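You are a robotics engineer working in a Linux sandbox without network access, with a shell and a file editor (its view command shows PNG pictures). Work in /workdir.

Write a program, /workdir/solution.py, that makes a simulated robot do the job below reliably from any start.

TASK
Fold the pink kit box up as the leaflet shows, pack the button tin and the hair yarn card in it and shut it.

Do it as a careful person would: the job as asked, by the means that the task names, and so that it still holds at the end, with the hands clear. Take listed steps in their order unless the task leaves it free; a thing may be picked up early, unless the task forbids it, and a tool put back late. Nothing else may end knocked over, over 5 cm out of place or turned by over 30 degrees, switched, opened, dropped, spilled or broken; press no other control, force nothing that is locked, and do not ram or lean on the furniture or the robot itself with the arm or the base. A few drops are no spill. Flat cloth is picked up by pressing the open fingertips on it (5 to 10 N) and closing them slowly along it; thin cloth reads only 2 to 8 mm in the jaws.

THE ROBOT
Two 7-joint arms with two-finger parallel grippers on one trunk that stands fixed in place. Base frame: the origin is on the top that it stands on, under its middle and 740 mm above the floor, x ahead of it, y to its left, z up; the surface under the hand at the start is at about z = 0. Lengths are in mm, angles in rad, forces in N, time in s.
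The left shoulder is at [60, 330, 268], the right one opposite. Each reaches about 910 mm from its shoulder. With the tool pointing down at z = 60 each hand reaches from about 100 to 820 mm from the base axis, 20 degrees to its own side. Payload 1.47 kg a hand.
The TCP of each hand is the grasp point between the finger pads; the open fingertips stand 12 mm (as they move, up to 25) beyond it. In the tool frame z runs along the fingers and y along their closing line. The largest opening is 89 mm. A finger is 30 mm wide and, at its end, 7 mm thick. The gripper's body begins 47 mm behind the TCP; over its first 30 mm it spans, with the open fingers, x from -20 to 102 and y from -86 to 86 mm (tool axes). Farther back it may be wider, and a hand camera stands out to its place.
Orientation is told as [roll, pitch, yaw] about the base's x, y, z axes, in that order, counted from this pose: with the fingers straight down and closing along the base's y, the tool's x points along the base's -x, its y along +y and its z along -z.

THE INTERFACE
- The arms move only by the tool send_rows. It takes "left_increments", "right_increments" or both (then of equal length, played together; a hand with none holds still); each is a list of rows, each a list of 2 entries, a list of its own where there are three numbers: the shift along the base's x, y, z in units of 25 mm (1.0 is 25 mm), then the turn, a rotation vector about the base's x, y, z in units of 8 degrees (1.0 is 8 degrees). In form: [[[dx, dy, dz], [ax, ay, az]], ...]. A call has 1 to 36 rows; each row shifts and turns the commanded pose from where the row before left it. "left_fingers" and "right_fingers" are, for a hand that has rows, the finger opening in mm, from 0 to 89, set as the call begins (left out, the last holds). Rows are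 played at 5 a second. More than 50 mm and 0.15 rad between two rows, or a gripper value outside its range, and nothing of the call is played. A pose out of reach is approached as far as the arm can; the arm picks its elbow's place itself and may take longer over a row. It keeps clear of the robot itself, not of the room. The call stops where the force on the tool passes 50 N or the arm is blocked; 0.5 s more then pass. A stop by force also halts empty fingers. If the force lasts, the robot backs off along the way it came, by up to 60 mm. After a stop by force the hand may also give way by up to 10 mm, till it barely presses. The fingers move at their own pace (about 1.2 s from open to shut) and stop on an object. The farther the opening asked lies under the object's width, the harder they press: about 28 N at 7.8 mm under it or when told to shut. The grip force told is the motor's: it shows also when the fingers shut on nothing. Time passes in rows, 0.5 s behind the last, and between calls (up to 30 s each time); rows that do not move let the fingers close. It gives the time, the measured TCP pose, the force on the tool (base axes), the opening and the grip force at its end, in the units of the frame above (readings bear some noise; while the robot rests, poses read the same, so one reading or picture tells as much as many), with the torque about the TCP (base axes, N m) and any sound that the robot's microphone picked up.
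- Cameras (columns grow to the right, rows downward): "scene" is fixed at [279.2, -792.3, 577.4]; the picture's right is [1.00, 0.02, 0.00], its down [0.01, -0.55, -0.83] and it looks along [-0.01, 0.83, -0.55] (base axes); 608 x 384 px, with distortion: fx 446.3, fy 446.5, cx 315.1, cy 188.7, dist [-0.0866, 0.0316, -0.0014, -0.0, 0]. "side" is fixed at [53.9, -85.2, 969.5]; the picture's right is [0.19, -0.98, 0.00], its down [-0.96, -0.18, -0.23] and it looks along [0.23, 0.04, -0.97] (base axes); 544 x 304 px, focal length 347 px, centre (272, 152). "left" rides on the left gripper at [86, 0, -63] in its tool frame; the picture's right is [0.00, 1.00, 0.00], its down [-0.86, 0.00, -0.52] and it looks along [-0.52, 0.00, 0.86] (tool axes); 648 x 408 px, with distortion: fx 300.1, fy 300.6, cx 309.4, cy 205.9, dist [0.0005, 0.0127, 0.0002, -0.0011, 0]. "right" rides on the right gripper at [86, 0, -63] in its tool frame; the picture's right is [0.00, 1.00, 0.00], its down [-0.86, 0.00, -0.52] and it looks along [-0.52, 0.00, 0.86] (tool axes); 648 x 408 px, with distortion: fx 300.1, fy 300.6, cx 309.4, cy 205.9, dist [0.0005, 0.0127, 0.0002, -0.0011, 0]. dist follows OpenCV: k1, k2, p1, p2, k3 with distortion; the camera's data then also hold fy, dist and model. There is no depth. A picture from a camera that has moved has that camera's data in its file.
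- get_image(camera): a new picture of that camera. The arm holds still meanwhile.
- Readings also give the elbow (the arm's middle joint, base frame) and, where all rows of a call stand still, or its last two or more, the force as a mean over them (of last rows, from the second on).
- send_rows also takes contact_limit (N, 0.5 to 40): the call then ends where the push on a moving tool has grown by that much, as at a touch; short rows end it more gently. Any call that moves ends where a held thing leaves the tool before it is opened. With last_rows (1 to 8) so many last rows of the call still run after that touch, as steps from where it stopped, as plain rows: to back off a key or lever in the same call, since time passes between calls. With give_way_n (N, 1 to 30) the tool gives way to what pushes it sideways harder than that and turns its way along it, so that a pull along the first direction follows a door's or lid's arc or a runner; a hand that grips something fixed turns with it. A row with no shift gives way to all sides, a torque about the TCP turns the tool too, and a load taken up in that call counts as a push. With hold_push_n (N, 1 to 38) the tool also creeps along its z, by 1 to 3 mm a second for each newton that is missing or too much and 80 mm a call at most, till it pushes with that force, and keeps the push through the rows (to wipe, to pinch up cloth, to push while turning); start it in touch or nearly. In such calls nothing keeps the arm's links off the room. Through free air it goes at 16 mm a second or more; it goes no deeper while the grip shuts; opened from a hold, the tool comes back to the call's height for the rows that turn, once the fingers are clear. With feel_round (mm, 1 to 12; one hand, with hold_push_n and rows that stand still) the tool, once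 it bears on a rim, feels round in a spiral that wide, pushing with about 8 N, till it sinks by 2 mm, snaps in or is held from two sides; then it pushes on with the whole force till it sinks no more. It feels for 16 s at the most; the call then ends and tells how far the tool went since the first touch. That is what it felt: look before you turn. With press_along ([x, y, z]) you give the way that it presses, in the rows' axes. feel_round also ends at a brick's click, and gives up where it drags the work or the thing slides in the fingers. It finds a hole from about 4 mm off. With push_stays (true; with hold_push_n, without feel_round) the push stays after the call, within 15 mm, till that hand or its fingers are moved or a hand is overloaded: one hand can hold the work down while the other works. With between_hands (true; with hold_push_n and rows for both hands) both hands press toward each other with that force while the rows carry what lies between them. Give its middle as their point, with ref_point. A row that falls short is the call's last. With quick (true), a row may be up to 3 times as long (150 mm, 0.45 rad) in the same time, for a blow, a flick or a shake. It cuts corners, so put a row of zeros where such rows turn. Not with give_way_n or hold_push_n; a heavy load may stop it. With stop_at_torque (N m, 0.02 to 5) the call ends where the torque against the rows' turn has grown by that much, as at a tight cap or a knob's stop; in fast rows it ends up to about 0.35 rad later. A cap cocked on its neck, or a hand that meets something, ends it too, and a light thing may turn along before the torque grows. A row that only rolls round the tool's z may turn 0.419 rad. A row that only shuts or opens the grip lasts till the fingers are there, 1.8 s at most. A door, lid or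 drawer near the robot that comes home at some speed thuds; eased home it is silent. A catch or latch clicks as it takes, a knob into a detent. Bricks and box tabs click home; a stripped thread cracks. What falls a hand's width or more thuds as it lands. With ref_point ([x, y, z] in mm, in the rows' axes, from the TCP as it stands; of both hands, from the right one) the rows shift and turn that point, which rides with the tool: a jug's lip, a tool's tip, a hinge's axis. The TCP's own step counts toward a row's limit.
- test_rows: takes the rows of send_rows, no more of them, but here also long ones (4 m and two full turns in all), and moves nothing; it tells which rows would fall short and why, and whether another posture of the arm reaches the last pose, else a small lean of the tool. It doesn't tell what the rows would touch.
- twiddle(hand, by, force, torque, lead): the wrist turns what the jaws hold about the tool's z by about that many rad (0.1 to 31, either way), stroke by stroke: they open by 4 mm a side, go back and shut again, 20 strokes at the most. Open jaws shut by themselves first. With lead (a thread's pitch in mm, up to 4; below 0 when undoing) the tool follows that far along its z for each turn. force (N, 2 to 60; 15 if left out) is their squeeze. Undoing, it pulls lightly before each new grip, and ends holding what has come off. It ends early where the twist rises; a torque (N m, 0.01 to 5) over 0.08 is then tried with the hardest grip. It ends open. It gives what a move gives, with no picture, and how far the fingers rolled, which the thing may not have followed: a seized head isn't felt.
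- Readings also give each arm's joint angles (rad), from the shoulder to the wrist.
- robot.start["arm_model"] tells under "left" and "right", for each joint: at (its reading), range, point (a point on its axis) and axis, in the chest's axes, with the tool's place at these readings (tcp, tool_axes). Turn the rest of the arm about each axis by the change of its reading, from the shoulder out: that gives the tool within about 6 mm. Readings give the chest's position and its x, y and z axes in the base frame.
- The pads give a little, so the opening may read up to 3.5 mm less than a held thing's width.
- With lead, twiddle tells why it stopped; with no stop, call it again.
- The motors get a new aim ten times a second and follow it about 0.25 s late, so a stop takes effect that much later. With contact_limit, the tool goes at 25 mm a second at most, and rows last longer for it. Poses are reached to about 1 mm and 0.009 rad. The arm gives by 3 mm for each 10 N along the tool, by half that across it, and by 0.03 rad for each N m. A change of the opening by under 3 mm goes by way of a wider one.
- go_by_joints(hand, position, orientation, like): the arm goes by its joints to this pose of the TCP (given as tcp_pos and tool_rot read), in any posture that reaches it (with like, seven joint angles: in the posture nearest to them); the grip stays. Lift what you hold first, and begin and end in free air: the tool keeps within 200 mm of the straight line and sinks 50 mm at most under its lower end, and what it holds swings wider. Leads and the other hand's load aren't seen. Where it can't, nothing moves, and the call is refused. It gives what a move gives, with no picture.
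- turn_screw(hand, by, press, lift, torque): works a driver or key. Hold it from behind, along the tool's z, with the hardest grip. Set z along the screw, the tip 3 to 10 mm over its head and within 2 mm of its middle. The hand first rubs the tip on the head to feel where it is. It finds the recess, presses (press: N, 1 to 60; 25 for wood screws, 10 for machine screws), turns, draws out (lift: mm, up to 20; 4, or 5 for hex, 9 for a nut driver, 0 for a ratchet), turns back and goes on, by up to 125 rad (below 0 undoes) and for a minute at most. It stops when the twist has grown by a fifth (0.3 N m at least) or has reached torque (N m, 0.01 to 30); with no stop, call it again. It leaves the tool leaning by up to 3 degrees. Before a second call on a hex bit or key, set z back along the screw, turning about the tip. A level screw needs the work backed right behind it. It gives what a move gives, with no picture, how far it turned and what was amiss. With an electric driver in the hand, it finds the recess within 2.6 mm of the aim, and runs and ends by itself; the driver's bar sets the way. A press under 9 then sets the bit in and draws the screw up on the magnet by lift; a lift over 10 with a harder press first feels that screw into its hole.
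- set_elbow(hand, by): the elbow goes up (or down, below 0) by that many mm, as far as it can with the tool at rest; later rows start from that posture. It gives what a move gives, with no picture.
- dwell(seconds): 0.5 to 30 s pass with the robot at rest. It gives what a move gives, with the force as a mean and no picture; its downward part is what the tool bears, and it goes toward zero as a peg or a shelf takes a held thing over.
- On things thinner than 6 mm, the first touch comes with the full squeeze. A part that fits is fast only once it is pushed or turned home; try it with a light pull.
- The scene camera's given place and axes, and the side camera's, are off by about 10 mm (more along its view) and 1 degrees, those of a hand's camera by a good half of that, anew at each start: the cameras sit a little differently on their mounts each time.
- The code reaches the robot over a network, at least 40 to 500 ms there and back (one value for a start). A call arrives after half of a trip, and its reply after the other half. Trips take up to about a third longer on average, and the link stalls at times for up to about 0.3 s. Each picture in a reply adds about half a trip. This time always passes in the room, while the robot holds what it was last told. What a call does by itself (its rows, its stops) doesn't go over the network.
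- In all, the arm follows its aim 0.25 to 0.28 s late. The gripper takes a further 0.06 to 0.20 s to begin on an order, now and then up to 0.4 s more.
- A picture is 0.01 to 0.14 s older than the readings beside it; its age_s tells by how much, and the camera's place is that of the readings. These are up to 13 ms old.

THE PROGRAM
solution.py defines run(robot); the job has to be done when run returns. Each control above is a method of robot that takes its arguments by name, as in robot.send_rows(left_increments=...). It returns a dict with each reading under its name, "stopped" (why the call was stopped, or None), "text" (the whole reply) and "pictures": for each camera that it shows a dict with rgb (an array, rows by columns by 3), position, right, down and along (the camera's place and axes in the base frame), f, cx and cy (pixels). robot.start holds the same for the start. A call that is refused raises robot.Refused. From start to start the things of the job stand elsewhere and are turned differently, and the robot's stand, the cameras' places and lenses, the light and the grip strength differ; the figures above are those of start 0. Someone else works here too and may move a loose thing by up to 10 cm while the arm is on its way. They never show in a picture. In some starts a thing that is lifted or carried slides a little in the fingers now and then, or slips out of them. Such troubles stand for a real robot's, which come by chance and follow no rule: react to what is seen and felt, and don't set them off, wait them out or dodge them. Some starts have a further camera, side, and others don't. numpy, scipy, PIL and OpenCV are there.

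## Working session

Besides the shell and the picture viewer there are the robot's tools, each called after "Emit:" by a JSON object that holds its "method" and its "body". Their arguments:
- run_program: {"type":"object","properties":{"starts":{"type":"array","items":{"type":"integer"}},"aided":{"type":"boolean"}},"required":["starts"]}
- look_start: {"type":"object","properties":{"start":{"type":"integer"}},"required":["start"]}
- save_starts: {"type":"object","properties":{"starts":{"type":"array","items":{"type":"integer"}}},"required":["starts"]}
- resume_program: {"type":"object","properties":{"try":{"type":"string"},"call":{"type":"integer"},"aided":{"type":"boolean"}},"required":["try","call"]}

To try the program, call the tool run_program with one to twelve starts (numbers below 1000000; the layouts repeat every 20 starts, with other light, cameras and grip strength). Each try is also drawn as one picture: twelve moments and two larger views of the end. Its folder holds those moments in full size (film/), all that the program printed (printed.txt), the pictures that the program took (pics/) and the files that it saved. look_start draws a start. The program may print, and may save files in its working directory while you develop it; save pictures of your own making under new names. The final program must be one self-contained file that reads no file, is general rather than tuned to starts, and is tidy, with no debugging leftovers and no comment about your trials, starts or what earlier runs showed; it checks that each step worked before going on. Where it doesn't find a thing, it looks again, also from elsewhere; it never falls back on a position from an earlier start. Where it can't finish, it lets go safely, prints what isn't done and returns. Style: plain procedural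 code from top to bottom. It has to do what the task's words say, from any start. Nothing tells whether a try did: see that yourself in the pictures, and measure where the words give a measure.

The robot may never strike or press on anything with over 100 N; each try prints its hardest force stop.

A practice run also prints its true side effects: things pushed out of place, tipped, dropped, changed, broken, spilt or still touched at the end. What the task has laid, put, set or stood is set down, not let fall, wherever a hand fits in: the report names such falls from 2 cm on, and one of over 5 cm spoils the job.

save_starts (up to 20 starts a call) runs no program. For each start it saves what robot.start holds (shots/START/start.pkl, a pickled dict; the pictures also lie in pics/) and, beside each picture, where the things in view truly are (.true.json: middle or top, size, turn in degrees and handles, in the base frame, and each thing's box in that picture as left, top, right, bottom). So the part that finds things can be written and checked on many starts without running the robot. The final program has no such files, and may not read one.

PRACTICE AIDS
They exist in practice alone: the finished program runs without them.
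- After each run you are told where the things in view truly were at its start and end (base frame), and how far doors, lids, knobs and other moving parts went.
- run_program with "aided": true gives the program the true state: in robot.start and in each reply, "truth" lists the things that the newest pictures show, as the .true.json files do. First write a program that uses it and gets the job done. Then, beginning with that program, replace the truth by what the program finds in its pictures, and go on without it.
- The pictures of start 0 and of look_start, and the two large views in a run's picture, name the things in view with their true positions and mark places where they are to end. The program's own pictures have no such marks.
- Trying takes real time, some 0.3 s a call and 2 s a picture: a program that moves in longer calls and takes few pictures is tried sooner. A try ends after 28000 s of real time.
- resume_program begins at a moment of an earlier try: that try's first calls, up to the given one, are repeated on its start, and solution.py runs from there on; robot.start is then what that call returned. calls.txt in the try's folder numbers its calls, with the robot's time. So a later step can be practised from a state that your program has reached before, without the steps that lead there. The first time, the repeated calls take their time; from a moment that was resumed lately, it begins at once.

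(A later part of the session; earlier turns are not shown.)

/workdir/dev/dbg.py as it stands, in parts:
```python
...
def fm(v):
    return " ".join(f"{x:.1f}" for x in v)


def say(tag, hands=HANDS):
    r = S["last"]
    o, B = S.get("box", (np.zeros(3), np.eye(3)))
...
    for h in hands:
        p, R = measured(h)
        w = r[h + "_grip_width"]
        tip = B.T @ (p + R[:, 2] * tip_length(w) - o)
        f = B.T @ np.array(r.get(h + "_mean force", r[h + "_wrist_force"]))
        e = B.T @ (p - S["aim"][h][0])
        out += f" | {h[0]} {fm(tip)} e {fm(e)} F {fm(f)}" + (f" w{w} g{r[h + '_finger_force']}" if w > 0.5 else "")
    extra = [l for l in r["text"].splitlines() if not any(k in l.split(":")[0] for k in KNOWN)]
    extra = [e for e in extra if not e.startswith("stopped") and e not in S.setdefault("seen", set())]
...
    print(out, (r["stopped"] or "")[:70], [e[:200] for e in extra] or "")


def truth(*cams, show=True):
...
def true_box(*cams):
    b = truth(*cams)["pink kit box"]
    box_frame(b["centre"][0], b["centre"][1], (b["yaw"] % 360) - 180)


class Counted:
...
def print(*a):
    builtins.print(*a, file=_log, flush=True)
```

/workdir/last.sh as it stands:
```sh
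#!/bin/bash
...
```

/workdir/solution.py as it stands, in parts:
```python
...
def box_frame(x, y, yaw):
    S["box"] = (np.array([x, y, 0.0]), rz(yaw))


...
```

```bash
cd /workdir; ./last.sh
```

```text
   TRUTH [289.0, 3.0, 2.0] -177.0 0    TRUTH 
[2] a | l -45.2 31.7 58.1 e -0.2 1.6 -1.9 F -1.2 0.4 0.4 | r 145.7 -28.9 60.0 e -1.2 1.0 0.0 F -0.3 0.0 -0.3  
[3] c | l -45.7 28.8 10.7 e -0.7 -1.0 0.6 F 0.2 0.5 0.5 | r 144.8 -29.1 3.3 e 0.7 1.0 0.3 F 1.3 -0.1 1.0  
[9] hold | l -45.7 29.1 5.8 e -0.6 -0.6 9.3 F -2.2 5.9 29.8 | r 144.3 -29.3 3.2 e 0.2 0.7 0.2 F 0.1 -0.1 0.4  
[15] edge | r 144.3 -30.4 0.2 e 2.6 -0.4 2.1 F 2.3 -0.2 3.7  
[16] edge | r 141.2 -30.7 -0.1 e 2.0 -0.6 1.8 F 1.9 -0.1 3.4  
[17] edge | r 138.7 -30.8 0.2 e 2.1 -0.8 2.1 F 1.9 -0.1 3.6  
[18] edge | r 138.4 -31.1 0.3 e 4.1 -1.1 2.2 F 6.2 0.6 1.5  
[19] edge | r 137.7 -31.9 0.4 e 5.8 -1.9 2.8 F 9.1 -0.5 0.8  
[20] edge | r 137.4 -32.2 0.5 e 7.7 -2.2 3.5 F 10.9 -1.3 1.5  
[21] edge | r 137.4 -32.4 0.5 e 8.9 -2.4 4.1 F 13.3 -2.7 2.4  
[22] arc -2 | r 136.1 -34.0 3.7 e 8.2 -3.9 1.3 F 13.0 -3.6 -0.4     TRUTH [287.0, 1.0, 2.0] -177.0 0 ls=4.0
[23] arc 2 | r 135.2 -34.0 9.5 e 8.3 -3.9 1.1 F 11.9 -4.2 -1.5     TRUTH ls=10.8
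[24] arc 10 | r 133.0 -33.7 15.6 e 8.3 -3.6 1.6 F 13.9 -4.3 -0.1     TRUTH [287.0, 1.0, 2.0] -178.0 0 ls=17.6
[25] arc 18 | r 130.8 -33.2 21.5 e 8.5 -3.2 2.0 F 12.8 -3.1 1.3     TRUTH ls=24.8
[26] arc 27 | r 127.2 -33.1 27.3 e 8.6 -3.1 2.9 F 11.5 -2.8 2.7     TRUTH [286.0, 1.0, 2.0] -178.0 0 ls=33.0
[27] arc 36 | r 123.2 -32.9 32.4 e 9.2 -2.9 3.9 F 11.6 -4.3 4.9     TRUTH ls=40.4
[28] arc 44 | r 118.8 -32.6 36.9 e 9.8 -2.6 4.9 F 11.3 -4.0 6.9     TRUTH ls=48.0
[29] arc 52 | r 112.0 -32.3 41.6 e 8.3 -2.3 6.6 F 9.5 -5.1 8.9     TRUTH [286.0, 1.0, 1.0] -178.0 0 ls=58.1
True   TRUTH [286.0, 1.0, 2.0] -178.0 0 ls=26.5   TRUTH ls=26.5
[33] p | r 125.8 -31.1 27.6 e 10.2 -1.3 7.6 F 13.5 -2.5 8.5     TRUTH [286.0, 1.0, 1.0] -178.0 0 ls=38.0
[34] p | r 90.2 -30.8 14.2 e 0.2 -0.8 0.2 F 11.5 -3.6 11.3     TRUTH [286.0, 1.0, 2.0] -178.0 0 ls=88.8   TRUTH ls=46.7   TRUTH ls=46.7
[38] p | r 117.0 -29.8 21.1 e 2.0 0.2 1.1 F 2.5 -0.0 0.9     TRUTH ls=53.4
[39] p | r 88.3 -30.6 15.2 e 5.0 -0.6 1.2 F 8.8 -0.7 0.4     TRUTH [286.0, 0.0, 2.0] -178.0 0 ls=93.0   TRUTH ls=48.1   TRUTH ls=48.1
[43] p | r 114.4 -29.6 18.9 e -0.7 0.4 -1.1 F 2.4 -0.2 0.7     TRUTH ls=57.5
[44] p | r 79.9 -32.0 14.6 e 4.5 -2.0 0.6 F 9.5 -2.2 1.0     TRUTH [285.0, 0.0, 2.0] -178.0 0 ls=123.2   TRUTH [285.0, 0.0, 2.0] -179.0 0 ls=62.1   TRUTH ls=62.1
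[48] p | r 114.4 -29.7 19.5 e -0.6 0.5 -0.5 F 0.1 -0.1 0.1     TRUTH [286.0, -1.0, 2.0] -179.0 0 ls=62.1
[49] p | r 68.8 -28.9 18.6 e 8.4 1.1 4.6 F 13.0 -1.6 5.6     TRUTH [285.0, -1.0, 2.0] -179.0 0 lbe=-8.4 lfe=-8.4 ls=139.1   TRUTH lbe=-1.0 lfe=-0.9 ls=72.9   TRUTH lbe=-1.0 lfe=-0.9 ls=72.9
[53] p | r 115.0 -29.8 19.3 e 0.1 0.1 -0.7 F -0.4 -0.2 -1.1     TRUTH lbe=-1.0 lfe=-0.9 ls=72.9
[54] p | r 56.2 -26.5 21.9 e 10.8 3.1 7.9 F 16.6 -2.4 9.8     TRUTH [284.0, -2.0, 1.0] -179.0 0 lbe=-28.4 lfe=-28.4 ls=147.4   TRUTH [284.0, -2.0, 2.0] -179.0 0 lbe=-13.5 lfe=-13.5 ls=81.6   TRUTH [285.0, -2.0, 2.0] -179.0 0 lbe=-13.5 lfe=-13.5 ls=81.6
[58] p | r 114.6 -28.7 21.1 e -0.4 1.3 1.1 F -0.1 0.8 0.5     TRUTH lbe=-13.5 lfe=-13.5 ls=81.6
[59] p | r 58.2 -26.1 18.4 e 12.5 3.5 11.4 F 17.2 -1.7 11.7     TRUTH [284.0, -2.0, 1.0] -180.0 0 lbe=-41.8 lfe=-41.9 ls=150.8   TRUTH [284.0, -2.0, 2.0] -180.0 0 lbe=-24.1 lfe=-24.1 ls=86.0   TRUTH [285.0, -2.0, 2.0] -180.0 0 lbe=-24.1 lfe=-24.1 ls=86.0   TRUTH lbe=-24.1 lfe=-24.1 ls=86.0
```

```bash
cd /workdir
cat > dev/lib.py <<'E'
import numpy as np
import cv2
from scipy.spatial.transform import Rotation

HANDS = ("left", "right")
DOWN = np.diag([-1.0, 1.0, -1.0])
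UP = np.array([0.0, 0.0, 1.0])
MID_YAW = {"left": 135.0, "right": -135.0}
S = {}


def vec(*values):
    return np.array(values, float)


def turn(rotvec_deg):
    return Rotation.from_rotvec(np.radians(rotvec_deg)).as_matrix()


def rz(deg):
    return turn([0, 0, deg])


def axes(pose):
    """Tool axes of a pose (x, y, z, yaw, lean towards x, lean towards y)."""
    return turn([-pose[5], pose[4], 0]) @ rz(pose[3]) @ DOWN


def measured(hand):
    reply = S["last"]
    R = Rotation.from_euler("xyz", reply[hand + "_tool_rot"]).as_matrix()
    side = np.hypot(R[0, 2], R[1, 2])
    lean = R[:2, 2] / max(side, 1e-9) * np.degrees(np.arctan2(side, R[2, 2]))
    flat = turn([lean[1], -lean[0], 0]) @ R
    yaw = np.degrees(np.arctan2(flat[1, 0], flat[0, 0]))
    yaw = (yaw - MID_YAW[hand] + 180) % 360 - 180 + MID_YAW[hand]
    return vec(*reply[hand + "_tcp_pos"], yaw, *lean)


def tip_length(width):
    return np.sqrt(55.0 ** 2 - (width / 2 - 9.0) ** 2) - 29.9


def width(hand):
    return S["last"][hand + "_grip_width"]


def begin(robot):
    S["robot"] = robot
    S["last"] = robot.start
    S["aim"] = {h: measured(h) for h in HANDS}
    S["box"] = vec(0, 0, 0)


def to_base(point, box=None):
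    box = S["box"] if box is None else box
    return np.asarray(point, float) @ rz(box[2]).T + vec(box[0], box[1], 0)


def to_box(point, box=None):
    box = S["box"] if box is None else box
    return (np.asarray(point, float) - vec(box[0], box[1], 0)) @ rz(box[2])


def at(point, yaw=0, lean=(0, 0), opening=0, offset=(0, 0), box=None):
    """Pose that puts the fingertips (or a point offset from them in tool x, y) at a point of the box frame."""
    box = S["box"] if box is None else box
    pose = vec(0, 0, 0, yaw + box[2], *(rz(box[2])[:2, :2] @ lean))
    pose[:3] = to_base(point, box) - axes(pose) @ vec(*offset, tip_length(opening))
    return pose


def tip(hand, offset=(0, 0)):
    pose = measured(hand)
    return to_box(pose[:3] + axes(pose) @ vec(*offset, tip_length(width(hand))))


def force(hand):
    reply = S["last"]
    return np.array(reply.get(hand + "_mean force", reply[hand + "_wrist_force"])) @ rz(S["box"][2])


def move(left=None, right=None, step=35, swing=7.5, rest=0, fingers=None, **options):
    """Plays straight legs through the poses given for each hand, from where the hands were last told to be."""
    paths = {h: p if isinstance(p, list) else [p] for h, p in (("left", left), ("right", right)) if p is not None}
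    fingers = fingers or {}
    for h in fingers:
        paths.setdefault(h, [S["aim"][h]])
    poses = {h: [S["aim"][h]] for h in paths}
    for k in range(max(len(p) for p in paths.values())):
        legs = {h: p[min(k, len(p) - 1)] - poses[h][-1] for h, p in paths.items()}
        n = max(max(np.linalg.norm(d[:3]) / step, np.linalg.norm(d[3:]) / swing) for d in legs.values())
        n = max(1, int(np.ceil(n - 1e-6)))
        for h, d in legs.items():
            poses[h] += [poses[h][-1] + d * (i + 1) / n for i in range(n)]
    for p in poses.values():
        p += p[-1:] * rest
    total = len(next(iter(poses.values()))) - 1
    for first in range(0, total, 36):
        last = min(total, first + 36)
        args = dict(options)
        for h, p in poses.items():
            args[h + "_increments"] = [
                [((b - a)[:3] / 25).tolist(), (np.degrees(Rotation.from_matrix(axes(b) @ axes(a).T).as_rotvec()) / 8).tolist()]
                for a, b in zip(p[first:last], p[first + 1:last + 1])]
            if h in fingers:
                args[h + "_fingers"] = float(fingers[h])
        reply = S["last"] = S["robot"].send_rows(**args)
        if reply["stopped"] or "short by" in reply["text"]:
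            say("CUT", list(paths))
            S["aim"].update({h: measured(h) for h in paths})
            return False
        S["aim"].update({h: p[last] for h, p in poses.items()})
    return True


def go(left=None, right=None, **options):
    """A move through free air, counted from the measured poses."""
    for h, p in (("left", left), ("right", right)):
        if p is not None:
            S["aim"][h] = measured(h)
    return move(left, right, **options)


def shifted(pose, shift):
    return pose + vec(*(rz(S["box"][2]) @ shift), 0, 0, 0)


def nudge(hand, shift, step=4, rest=2, **options):
    return move(**{hand: shifted(S["aim"][hand], shift)}, step=step, rest=rest, **options)


def grip(hand, opening):
    move(fingers={hand: opening})


def rise(hand, height, **options):
    pose = measured(hand)
    pose[2] += max(0.0, height - tip(hand)[2])
    return go(**{hand: pose}, **options)


def reach(hand, pose, height=90, opening=None, **options):
    """Up to a height, across and down to the pose."""
    start, over = measured(hand), pose.copy()
    start[2] = max(start[2], height + 25)
    over[2] = max(over[2], height + 25)
    if opening is not None and abs(opening - width(hand)) > 1:
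        go(**{hand: start})
        return go(**{hand: [over, over, pose]}, fingers={hand: opening}, **options)
    return go(**{hand: [start, over, pose]}, **options)


def press(hand, newtons):
    for _ in range(14):
        lack = newtons - force(hand)[2]
        if lack < 0.15 * newtons:
            return True
        nudge(hand, -UP * np.clip(lack * 0.22, 0.8, 3.0))
    return False


def picture(camera):
    return S["robot"].get_image(camera=camera)["pictures"][camera]
E
python3 - <<'E'
s=open('dev/dbg.py').read()
a=s.index('def say(');b=s.index('    extra = [l for')
s=s[:a]+'''def say(tag, hands=HANDS):
    r = S["last"]
    out = f"[{S.get('calls', 0)}] {tag}"
    for h in hands:
        e = (measured(h) - S["aim"][h])[:3] @ rz(S["box"][2])
        out += f" | {h[0]} {fm(tip(h))} e {fm(e)} F {fm(force(h))}" + (f" w{width(h)} g{r[h + '_finger_force']}" if width(h) > 0.5 else "")
'''+s[b:]
s=s.replace('''box_frame(b["centre"][0], b["centre"][1], (b["yaw"] % 360) - 180)''','''S["box"] = vec(b["centre"][0], b["centre"][1], (b["yaw"] % 360) - 180)
    T = truth(show=False)
    P = {"left side": (100.4, 0), "right side": (-100.4, 0), "back wall": (0, -100.4), "lid": (0, -195.3), "lid flap": (0, -285.6), "front wall": (0, 100.4), "inner wall": (0, 153.7)}
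    A, B = [(0, 0)], [b["centre"][:2]]
    for n, p in P.items():
        t = T.get("pink kit box " + n)
        if t and t["centre"][2] <= 2:
            A.append(p); B.append(t["centre"][:2])
    if len(A) > 2:
        A, B = np.array(A, float), np.array(B, float)
        a, c = A - A.mean(0), B - B.mean(0)
        yaw = np.degrees(np.arctan2((a[:, 0] * c[:, 1] - a[:, 1] * c[:, 0]).sum(), (a * c).sum()))
        S["box"] = vec(*(B.mean(0) - rz(yaw)[:2, :2] @ A.mean(0)), yaw)
    print("   BOX", fm(S["box"]))''')
s+='''

def joints():
    print("   J", *[f"{h[0]} {fm(S['last'][h + '_joint angles'])} el {[round(x) for x in S['last'][h + '_elbow']]}" for h in HANDS])
'''
open('dev/dbg.py','w').write(s)
E
cat > dev/e8.py <<'E'
def drag(target):
    start = S["box"].copy()
    spots = {"left": ((0, 140), (0, 15)), "right": ((0, -100), (0, -15))}
    P = lambda h, z, box=None: at((*spots[h][0], z), 0 if h == "right" else 90, spots[h][1], box=box)
    go(P("left", 80), P("right", 80), fingers={"left": 0, "right": 0})
    go(P("left", 9), P("right", 7)); say("low")
    press("left", 10); press("right", 10); say("pressed")
    n = 4
    for k in range(n):
        a, b = (start + (target - start) * t for t in (k / n, (k + 1) / n))
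        move(*[S["aim"][h] + P(h, 3, b) - P(h, 3, a) for h in HANDS], step=8, swing=2); say("drag"); truth()
    go(P("left", 80, target), P("right", 80, target))


def run(robot):
    begin(Counted(robot))
    true_box('side')
    go(at((0,120,80),90,(0,25)), at((0,-60,80),0,(0,-10)), fingers={"left":0,"right":0})
    go(at((0,60,12),90,(0,25)), at((0,-60,7),0,(0,-10)))
    press("left",30); press("right",6); say('p')
    for k in range(3):
        nudge("right",(0,-4,0)); say('slide y',['right'])
    for k in range(3):
        nudge("right",(4,0,0)); say('slide x',['right'])
    rise("left",60);rise("right",60)
    true_box('side')
    drag(vec(270,-95,0))
    true_box('side'); joints()
E
cat > mk.sh <<'E'
#!/bin/bash
cat dev/lib.py dev/dbg.py "$@" > solution.py; python3 -m py_compile solution.py
E
chmod +x mk.sh; ./mk.sh dev/e8.py
```

```text
(no output)
```

Emit:
{"method": "run_program", "body": {"starts": [7], "aided": true}}

```text
start 7: the program ran to its end; ended at 61 s after 39 calls; force stops 1, the hardest at 50 N; side effects: none; picture: runs/012_start7/film.png
truly, at the start (base frame, mm): pink kit box middle [283.0, -113.0, 2.0], turned 166.0 degrees; button tin middle [521.0, 6.0, 10.0], turned 100.0 degrees; pink kit box inside top [283.0, -114.0, 3.0], turned 166.0 degrees; hair yarn card middle [473.0, -210.0, 10.0], turned -64.0 degrees; kit box leaflet middle [678.0, -223.0, 133.0], turned -99.0 degrees; pink kit box inner wall middle [322.0, 36.0, 2.0], turned to 0.0 degrees (shut 90.0, open 0.0); pink kit box wall top middle [315.0, 11.0, 2.0], turned to -0.0 degrees (shut 90.0, open 0.0); pink kit box left lid wing middle [321.0, -327.0, 2.0], turned to 0.0 degrees (shut 90.0, open 0.0); pink kit box left front ear middle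 [406.0, -38.0, 2.0], turned to -0.0 degrees (shut 90.0, open 0.0); thumb nut middle [440.0, 184.0, 8.0], turned -99.0 degrees; pink kit box front wall middle [308.0, -15.0, 2.0], turned to -0.0 degrees (shut 90.0, open 0.0); thread guide ring middle [315.0, 189.0, 6.0], turned -99.0 degrees; pink kit box left back ear middle [355.0, -234.0, 2.0], turned to 0.0 degrees (shut 90.0, open 0.0); thick mast rod middle [445.0, 275.0, 54.0], turned -99.0 degrees; spool pin middle [390.0, 283.0, 40.0], turned -99.0 degrees; white mast rod middle [499.0, 266.0, 53.0], turned -99.0 degrees
truly, at the end (base frame, mm): pink kit box middle [281.0, -103.0, 2.0], turned 171.0 degrees; button tin middle [521.0, 6.0, 10.0], turned 100.0 degrees; pink kit box inside top [280.0, -105.0, 3.0], turned 171.0 degrees; hair yarn card middle [473.0, -210.0, 10.0], turned -64.0 degrees; pink kit box back wall middle [266.0, -202.0, 2.0], turned to -0.0 degrees (shut 90.0, open 0.0); pink kit box inner wall middle [304.0, 49.0, 2.0], turned to 0.0 degrees (shut 90.0, open 0.0); pink kit box wall top middle [300.0, 23.0, 2.0], turned to -0.0 degrees (shut 90.0, open 0.0); pink kit box front wall middle [296.0, -4.0, 2.0], turned to 0.0 degrees (shut 90.0, open 0.0); pink kit box right front ear middle [197.0, 13.0, 2.0], turned to 0.0 degrees (shut 90.0, open 0.0); pink kit box left back ear middle [364.0, -217.0, 2.0], turned to 0.1 degrees (shut 90.0, open 0.0); pink kit box lid middle [251.0, -296.0, 2.0], turned to 0.0 degrees (shut 90.0, open 0.0); pink kit box right back ear middle [167.0, -187.0, 2.0], turned to 0.1 degrees (shut 90.0, open 0.0); pink kit box left lid wing middle [340.0, -313.0, 2.0], turned to 0.0 degrees (shut 90.0, open 0.0); pink kit box right lid wing middle [162.0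, -286.0, 2.0], turned to 0.0 degrees (shut 90.0, open 0.0); pink kit box left side middle [380.0, -118.0, 2.0], turned to 0.1 degrees (shut 90.0, open 0.0); thread guide ring middle [315.0, 189.0, 6.0], turned -99.0 degrees
truly, parts that move: pink kit box inner wall turns from 90 (shut) to 0 (open) degrees: 0 at the start, 0 to 0.1 on the way, 0 at the end; pink kit box wall top turns from 90 (shut) to 0 (open) degrees: -0 at the start, -0.1 to -0 on the way, -0 at the end; pink kit box left lid wing turns from 90 (shut) to 0 (open) degrees: 0 at the start, 0 to 0 on the way, 0 at the end; pink kit box left front ear turns from 90 (shut) to 0 (open) degrees: -0 at the start, -0 to -0 on the way, 0 at the end; pink kit box front wall turns from 90 (shut) to 0 (open) degrees: -0 at the start, -0 to -0 on the way, 0 at the end; pink kit box left back ear turns from 90 (shut) to 0 (open) degrees: 0 at the start, 0 to 0.1 on the way, 0.1 at the end; pink kit box back wall turns from 90 (shut) to 0 (open) degrees: -0 at the start, -0 to -0 on the way, -0 at the end; pink kit box right front ear turns from 90 (shut) to 0 (open) degrees: -0 at the start, -0 to -0 on the way, 0 at the end
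```

```bash
cd /workdir; ./last.sh
```

```text
   TRUTH [283.0, -113.0, 2.0] 166.0 0 
   BOX 283.0 -112.6 -14.6
[14] p | l 0.0 58.6 8.8 e -0.1 -1.4 12.5 F -7.5 3.3 25.2 | r 2.0 -58.5 3.0 e 2.0 1.5 2.1 F -1.3 -1.8 6.7  
[15] slide y | r 2.2 -61.7 3.6 e 2.2 2.2 2.7 F 0.1 1.5 3.5  
[16] slide y | r 2.4 -65.2 3.4 e 2.4 2.7 2.5 F 0.3 2.3 4.5  
[17] slide y | r 2.2 -68.4 3.0 e 2.2 3.4 2.1 F 0.1 3.4 6.3  
[18] slide x | r 3.5 -69.4 3.1 e -0.5 2.4 2.2 F -3.6 1.5 7.0  
[19] slide x | r 8.0 -70.1 3.0 e 0.0 1.8 2.1 F -3.6 0.7 7.2  
[20] slide x | r 11.8 -70.3 3.0 e -0.2 1.6 2.1 F -4.3 0.1 8.7     TRUTH [286.0, -114.0, 2.0] 166.0 0 
   BOX 285.9 -114.0 -14.4
[25] low | l -0.7 139.6 8.7 e -0.6 -0.5 -0.2 F 0.7 -0.6 -0.2 | r -2.0 -99.5 7.7 e -1.9 0.5 0.7 F -0.1 0.2 -0.5  
[33] pressed | l -0.7 139.2 6.3 e -0.7 -0.9 3.9 F -2.3 1.1 9.4 | r -1.2 -100.0 3.3 e -1.1 -0.2 3.2 F -0.8 0.9 10.5  
[34] drag | l -10.6 141.9 6.7 e 3.0 -1.4 4.2 F 3.9 0.4 7.3 | r -0.4 -97.2 3.2 e -1.5 -1.1 3.1 F -2.4 -4.6 11.8     TRUTH [285.0, -112.0, 2.0] 167.0 0 
[35] drag | l -24.2 144.8 6.5 e 3.1 -1.2 4.0 F 5.3 0.2 10.7 | r 0.6 -93.5 3.2 e -1.8 -1.5 3.1 F -2.4 -3.8 8.3     TRUTH [283.0, -108.0, 2.0] 169.0 0 
[36] CUT | l -34.1 146.1 6.9 e -7.1 -0.0 4.4 F -0.6 0.3 1.6 | r 1.8 -91.1 4.0 e -0.3 0.9 4.3 F -0.9 -1.6 2.8 w6.0 g0.9 stopped in row 2 (right hand): the force on the tool passed its limit  ['stops so far: 1, the hardest at 50 N']
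[36] drag | l -34.1 146.1 6.9 e 0.0 0.0 0.0 F -0.6 0.3 1.6 | r 1.8 -91.1 4.0 e 0.0 0.0 0.0 F -0.9 -1.6 2.8 w6.0 g0.9 stopped in row 2 (right hand): the force on the tool passed its limit     TRUTH [280.0, -106.0, 2.0] 171.0 0 
[37] drag | l -48.3 147.5 7.3 e -0.6 -0.3 0.4 F 0.1 0.1 0.2 | r 3.1 -86.8 4.0 e 0.1 -0.5 -0.3 F -0.4 -1.6 3.3     TRUTH [281.0, -103.0, 2.0] 171.0 0    TRUTH 
   BOX 280.8 -102.9 -8.7
   J l 0.7 -0.3 0.2 2.8 0.5 0.5 -1.1 el [25, 344, 563] r 1.2 -1.2 -1.1 3.0 -1.0 1.0 -2.1 el [14, -596, 392]
```

```bash
cd /workdir && ls && cat dev/lib.py && cat dev/dbg.py && cat mk.sh last.sh && ls dev runs
```

```text
__pycache__
dev
last.sh
mk.sh
montage.py
pics
rect.py
runs
shots
solution.py
start0
v
import numpy as np
import cv2
from scipy.spatial.transform import Rotation

HANDS = ("left", "right")
DOWN = np.diag([-1.0, 1.0, -1.0])
UP = np.array([0.0, 0.0, 1.0])
MID_YAW = {"left": 135.0, "right": -135.0}
S = {}


def vec(*values):
    return np.array(values, float)


def turn(rotvec_deg):
    return Rotation.from_rotvec(np.radians(rotvec_deg)).as_matrix()


def rz(deg):
    return turn([0, 0, deg])


def axes(pose):
    """Tool axes of a pose (x, y, z, yaw, lean towards x, lean towards y)."""
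    return turn([-pose[5], pose[4], 0]) @ rz(pose[3]) @ DOWN


def measured(hand):
    reply = S["last"]
    R = Rotation.from_euler("xyz", reply[hand + "_tool_rot"]).as_matrix()
    side = np.hypot(R[0, 2], R[1, 2])
    lean = R[:2, 2] / max(side, 1e-9) * np.degrees(np.arctan2(side, R[2, 2]))
    flat = turn([lean[1], -lean[0], 0]) @ R
    yaw = np.degrees(np.arctan2(flat[1, 0], flat[0, 0]))
    yaw = (yaw - MID_YAW[hand] + 180) % 360 - 180 + MID_YAW[hand]
    return vec(*reply[hand + "_tcp_pos"], yaw, *lean)


def tip_length(width):
    return np.sqrt(55.0 ** 2 - (width / 2 - 9.0) ** 2) - 29.9


def width(hand):
    return S["last"][hand + "_grip_width"]


def begin(robot):
    S["robot"] = robot
    S["last"] = robot.start
    S["aim"] = {h: measured(h) for h in HANDS}
    S["box"] = vec(0, 0, 0)


def to_base(point, box=None):
    box = S["box"] if box is None else box
    return np.asarray(point, float) @ rz(box[2]).T + vec(box[0], box[1], 0)


def to_box(point, box=None):
    box = S["box"] if box is None else box
    return (np.asarray(point, float) - vec(box[0], box[1], 0)) @ rz(box[2])


def at(point, yaw=0, lean=(0, 0), opening=0, offset=(0, 0), box=None):
    """Pose that puts the fingertips (or a point offset from them in tool x, y) at a point of the box frame."""
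    box = S["box"] if box is None else box
    pose = vec(0, 0, 0, yaw + box[2], *(rz(box[2])[:2, :2] @ lean))
    pose[:3] = to_base(point, box) - axes(pose) @ vec(*offset, tip_length(opening))
    return pose


def tip(hand, offset=(0, 0)):
    pose = measured(hand)
    return to_box(pose[:3] + axes(pose) @ vec(*offset, tip_length(width(hand))))


def force(hand):
    reply = S["last"]
    return np.array(reply.get(hand + "_mean force", reply[hand + "_wrist_force"])) @ rz(S["box"][2])


def move(left=None, right=None, step=35, swing=7.5, rest=0, fingers=None, **options):
    """Plays straight legs through the poses given for each hand, from where the hands were last told to be."""
    paths = {h: p if isinstance(p, list) else [p] for h, p in (("left", left), ("right", right)) if p is not None}
    fingers = fingers or {}
    for h in fingers:
        paths.setdefault(h, [S["aim"][h]])
    poses = {h: [S["aim"][h]] for h in paths}
    for k in range(max(len(p) for p in paths.values())):
        legs = {h: p[min(k, len(p) - 1)] - poses[h][-1] for h, p in paths.items()}
        n = max(max(np.linalg.norm(d[:3]) / step, np.linalg.norm(d[3:]) / swing) for d in legs.values())
        n = max(1, int(np.ceil(n - 1e-6)))
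        for h, d in legs.items():
            poses[h] += [poses[h][-1] + d * (i + 1) / n for i in range(n)]
    for p in poses.values():
        p += p[-1:] * rest
    total = len(next(iter(poses.values()))) - 1
    for first in range(0, total, 36):
        last = min(total, first + 36)
        args = dict(options)
        for h, p in poses.items():
            args[h + "_increments"] = [
                [((b - a)[:3] / 25).tolist(), (np.degrees(Rotation.from_matrix(axes(b) @ axes(a).T).as_rotvec()) / 8).tolist()]
                for a, b in zip(p[first:last], p[first + 1:last + 1])]
            if h in fingers:
                args[h + "_fingers"] = float(fingers[h])
        reply = S["last"] = S["robot"].send_rows(**args)
        if reply["stopped"] or "short by" in reply["text"]:
            say("CUT", list(paths))
            S["aim"].update({h: measured(h) for h in paths})
            return False
        S["aim"].update({h: p[last] for h, p in poses.items()})
    return True


def go(left=None, right=None, **options):
    """A move through free air, counted from the measured poses."""
    for h, p in (("left", left), ("right", right)):
        if p is not None:
            S["aim"][h] = measured(h)
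    return move(left, right, **options)


def shifted(pose, shift):
    return pose + vec(*(rz(S["box"][2]) @ shift), 0, 0, 0)


def nudge(hand, shift, step=4, rest=2, **options):
    return move(**{hand: shifted(S["aim"][hand], shift)}, step=step, rest=rest, **options)


def grip(hand, opening):
    move(fingers={hand: opening})


def rise(hand, height, **options):
    pose = measured(hand)
    pose[2] += max(0.0, height - tip(hand)[2])
    return go(**{hand: pose}, **options)


def reach(hand, pose, height=90, opening=None, **options):
    """Up to a height, across and down to the pose."""
    start, over = measured(hand), pose.copy()
    start[2] = max(start[2], height + 25)
    over[2] = max(over[2], height + 25)
    if opening is not None and abs(opening - width(hand)) > 1:
        go(**{hand: start})
        return go(**{hand: [over, over, pose]}, fingers={hand: opening}, **options)
    return go(**{hand: [start, over, pose]}, **options)


def press(hand, newtons):
    for _ in range(14):
        lack = newtons - force(hand)[2]
        if lack < 0.15 * newtons:
            return True
        nudge(hand, -UP * np.clip(lack * 0.22, 0.8, 3.0))
    return False


def picture(camera):
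    return S["robot"].get_image(camera=camera)["pictures"][camera]


KNOWN = ("time", "chest", "joint angles", "elbow", "_tcp_pos", "_tool_rot", "_wrist_force", "_moment", "_grip_width", "_finger_force", "allow a turn", "mean force", "truth")


def fm(v):
    return " ".join(f"{x:.1f}" for x in v)


def say(tag, hands=HANDS):
    r = S["last"]
    out = f"[{S.get('calls', 0)}] {tag}"
    for h in hands:
        e = (measured(h) - S["aim"][h])[:3] @ rz(S["box"][2])
        out += f" | {h[0]} {fm(tip(h))} e {fm(e)} F {fm(force(h))}" + (f" w{width(h)} g{r[h + '_finger_force']}" if width(h) > 0.5 else "")
    extra = [l for l in r["text"].splitlines() if not any(k in l.split(":")[0] for k in KNOWN)]
    extra = [e for e in extra if not e.startswith("stopped") and e not in S.setdefault("seen", set())]
    S["seen"] = S.get("seen", set()) | {e for e in extra if "so far" in e}
    print(out, (r["stopped"] or "")[:70], [e[:200] for e in extra] or "")


def truth(*cams, show=True):
    T = {}
    for c in cams:
        for t in S["robot"].get_image(camera=c).get("truth", []):
            T[t["name"]] = t
    if not cams:
        T = {t["name"]: t for t in S["last"].get("truth", [])}
    if show:
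        b = T.get("pink kit box", {})
        key = (b.get("centre"), b.get("yaw"), b.get("tilt"))
        A = {"".join(w[0] for w in n.split()[3:]) if len(n.split()) > 4 else n.split()[-1]: t["now"] for n, t in sorted(T.items()) if "now" in t and abs(t["now"]) > 0.4}
        print("   TRUTH", *(key if key != S.get("key") else []), " ".join(f"{k}={v}" for k, v in A.items()))
        S["key"] = key
    return T


def true_box(*cams):
    b = truth(*cams)["pink kit box"]
    S["box"] = vec(b["centre"][0], b["centre"][1], (b["yaw"] % 360) - 180)
    T = truth(show=False)
    P = {"left side": (100.4, 0), "right side": (-100.4, 0), "back wall": (0, -100.4), "lid": (0, -195.3), "lid flap": (0, -285.6), "front wall": (0, 100.4), "inner wall": (0, 153.7)}
    A, B = [(0, 0)], [b["centre"][:2]]
    for n, p in P.items():
        t = T.get("pink kit box " + n)
        if t and t["centre"][2] <= 2:
            A.append(p); B.append(t["centre"][:2])
    if len(A) > 2:
        A, B = np.array(A, float), np.array(B, float)
        a, c = A - A.mean(0), B - B.mean(0)
        yaw = np.degrees(np.arctan2((a[:, 0] * c[:, 1] - a[:, 1] * c[:, 0]).sum(), (a * c).sum()))
        S["box"] = vec(*(B.mean(0) - rz(yaw)[:2, :2] @ A.mean(0)), yaw)
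    print("   BOX", fm(S["box"]))


class Counted:
    def __init__(self, robot, first=0):
        self.robot = robot
        self.start = robot.start
        self.Refused = robot.Refused
        S["calls"] = first

    def __getattr__(self, name):
        def call(**k):
            S["calls"] += 1
            return getattr(self.robot, name)(**k)
        return call


import builtins
_log = open("log.txt", "w")


def print(*a):
    builtins.print(*a, file=_log, flush=True)


def joints():
    print("   J", *[f"{h[0]} {fm(S['last'][h + '_joint angles'])} el {[round(x) for x in S['last'][h + '_elbow']]}" for h in HANDS])
#!/bin/bash
cat dev/lib.py dev/dbg.py "$@" > solution.py; python3 -m py_compile solution.py
#!/bin/bash
cat $(ls -d runs/* | tail -1)/log.txt | cut -c1-${1:-250} | awk '/^   TRUTH/{printf "%s", $0; next}{printf "\n%s",$0}'
dev:
dbg.py
e1.py
e2.py
e3.py
e4.py
e5.py
e6.py
e7.py
e8.py
lib.py

runs:
002_start0
003_start8
004_start8
005_start8
006_start8
007_start8
008_start8
009_start8
010_start8
011_start8
012_start7
```

View /workdir/start0/pics/000_scene.png

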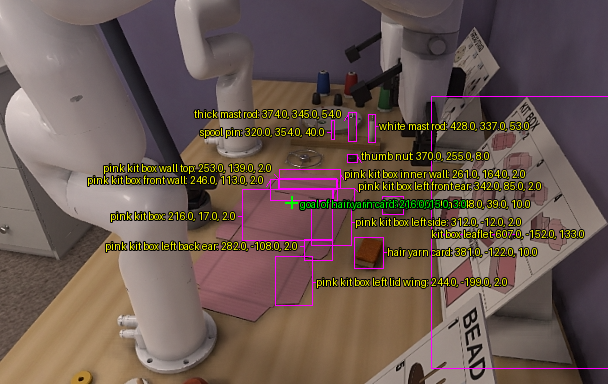

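```bash
cd /workdir && cat dev/e8.py && ./last.sh && ls runs/012_start7 runs/012_start7/film && cat dev/e7.py
```

```text
def drag(target):
    start = S["box"].copy()
    spots = {"left": ((0, 140), (0, 15)), "right": ((0, -100), (0, -15))}
    P = lambda h, z, box=None: at((*spots[h][0], z), 0 if h == "right" else 90, spots[h][1], box=box)
    go(P("left", 80), P("right", 80), fingers={"left": 0, "right": 0})
    go(P("left", 9), P("right", 7)); say("low")
    press("left", 10); press("right", 10); say("pressed")
    n = 4
    for k in range(n):
        a, b = (start + (target - start) * t for t in (k / n, (k + 1) / n))
        move(*[S["aim"][h] + P(h, 3, b) - P(h, 3, a) for h in HANDS], step=8, swing=2); say("drag"); truth()
    go(P("left", 80, target), P("right", 80, target))


def run(robot):
    begin(Counted(robot))
    true_box('side')
    go(at((0,120,80),90,(0,25)), at((0,-60,80),0,(0,-10)), fingers={"left":0,"right":0})
    go(at((0,60,12),90,(0,25)), at((0,-60,7),0,(0,-10)))
    press("left",30); press("right",6); say('p')
    for k in range(3):
        nudge("right",(0,-4,0)); say('slide y',['right'])
    for k in range(3):
        nudge("right",(4,0,0)); say('slide x',['right'])
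    rise("left",60);rise("right",60)
    true_box('side')
    drag(vec(270,-95,0))
    true_box('side'); joints()
   TRUTH [283.0, -113.0, 2.0] 166.0 0 
   BOX 283.0 -112.6 -14.6
[14] p | l 0.0 58.6 8.8 e -0.1 -1.4 12.5 F -7.5 3.3 25.2 | r 2.0 -58.5 3.0 e 2.0 1.5 2.1 F -1.3 -1.8 6.7  
[15] slide y | r 2.2 -61.7 3.6 e 2.2 2.2 2.7 F 0.1 1.5 3.5  
[16] slide y | r 2.4 -65.2 3.4 e 2.4 2.7 2.5 F 0.3 2.3 4.5  
[17] slide y | r 2.2 -68.4 3.0 e 2.2 3.4 2.1 F 0.1 3.4 6.3  
[18] slide x | r 3.5 -69.4 3.1 e -0.5 2.4 2.2 F -3.6 1.5 7.0  
[19] slide x | r 8.0 -70.1 3.0 e 0.0 1.8 2.1 F -3.6 0.7 7.2  
[20] slide x | r 11.8 -70.3 3.0 e -0.2 1.6 2.1 F -4.3 0.1 8.7     TRUTH [286.0, -114.0, 2.0] 166.0 0 
   BOX 285.9 -114.0 -14.4
[25] low | l -0.7 139.6 8.7 e -0.6 -0.5 -0.2 F 0.7 -0.6 -0.2 | r -2.0 -99.5 7.7 e -1.9 0.5 0.7 F -0.1 0.2 -0.5  
[33] pressed | l -0.7 139.2 6.3 e -0.7 -0.9 3.9 F -2.3 1.1 9.4 | r -1.2 -100.0 3.3 e -1.1 -0.2 3.2 F -0.8 0.9 10.5  
[34] drag | l -10.6 141.9 6.7 e 3.0 -1.4 4.2 F 3.9 0.4 7.3 | r -0.4 -97.2 3.2 e -1.5 -1.1 3.1 F -2.4 -4.6 11.8     TRUTH [285.0, -112.0, 2.0] 167.0 0 
[35] drag | l -24.2 144.8 6.5 e 3.1 -1.2 4.0 F 5.3 0.2 10.7 | r 0.6 -93.5 3.2 e -1.8 -1.5 3.1 F -2.4 -3.8 8.3     TRUTH [283.0, -108.0, 2.0] 169.0 0 
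[36] CUT | l -34.1 146.1 6.9 e -7.1 -0.0 4.4 F -0.6 0.3 1.6 | r 1.8 -91.1 4.0 e -0.3 0.9 4.3 F -0.9 -1.6 2.8 w6.0 g0.9 stopped in row 2 (right hand): the force on the tool passed its limit  ['stops so far: 1, the hardest at 50 N']
[36] drag | l -34.1 146.1 6.9 e 0.0 0.0 0.0 F -0.6 0.3 1.6 | r 1.8 -91.1 4.0 e 0.0 0.0 0.0 F -0.9 -1.6 2.8 w6.0 g0.9 stopped in row 2 (right hand): the force on the tool passed its limit     TRUTH [280.0, -106.0, 2.0] 171.0 0 
[37] drag | l -48.3 147.5 7.3 e -0.6 -0.3 0.4 F 0.1 0.1 0.2 | r 3.1 -86.8 4.0 e 0.1 -0.5 -0.3 F -0.4 -1.6 3.3     TRUTH [281.0, -103.0, 2.0] 171.0 0    TRUTH 
   BOX 280.8 -102.9 -8.7
   J l 0.7 -0.3 0.2 2.8 0.5 0.5 -1.1 el [25, 344, 563] r 1.2 -1.2 -1.1 3.0 -1.0 1.0 -2.1 el [14, -596, 392]runs/012_start7:
calls.txt
film
film.png
log.txt
pics
printed.txt
solution.py

runs/012_start7/film:
00_0s.png
01_6s.png
02_12s.png
03_19s.png
04_25s.png
05_31s.png
06_31s.png
07_38s.png
08_45s.png
09_51s.png
10_57s.png
11_61s.png
def run(robot):
    begin(Counted(robot))
    true_box()
    truth('side')
    L=ry(-10)@rx(-35)
    R=np.eye(3)
    P=lambda x,z,y=-30: at([x,y,z],R,0,0,x=15)
    go(left=at([-45,30,60],L), right=P(132,60),lf=0,rf=0); say('a')
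    go(left=at([-45,30,10],L), right=P(129,3)); say('c')
    press('left',30); say('hold')
    print(lift_edge('right',(76.6,0,1.5),(1,0,0),dict(x=15),60))
    nudge('right',(15,0,20)); truth()
    for xe,ze in ((75,14),(68,14),(60,14),(45,14),(30,14),(30,7)):
        go(right=P(130,55)); go(right=P(130,20)); truth()
        go(right=P(100,20),step=4); say('p',['right']); truth()
        move(right=[P(90,20),P(xe,ze),P(xe,ze),P(xe,ze)],step=4); say('p',['right']); truth()
        move(right=[P(80,14),P(110,14),P(130,20)],step=6); truth()
    go(right=P(130,80))
    for k in range(2):
        S['last']=robot.dwell(seconds=10); truth()
```

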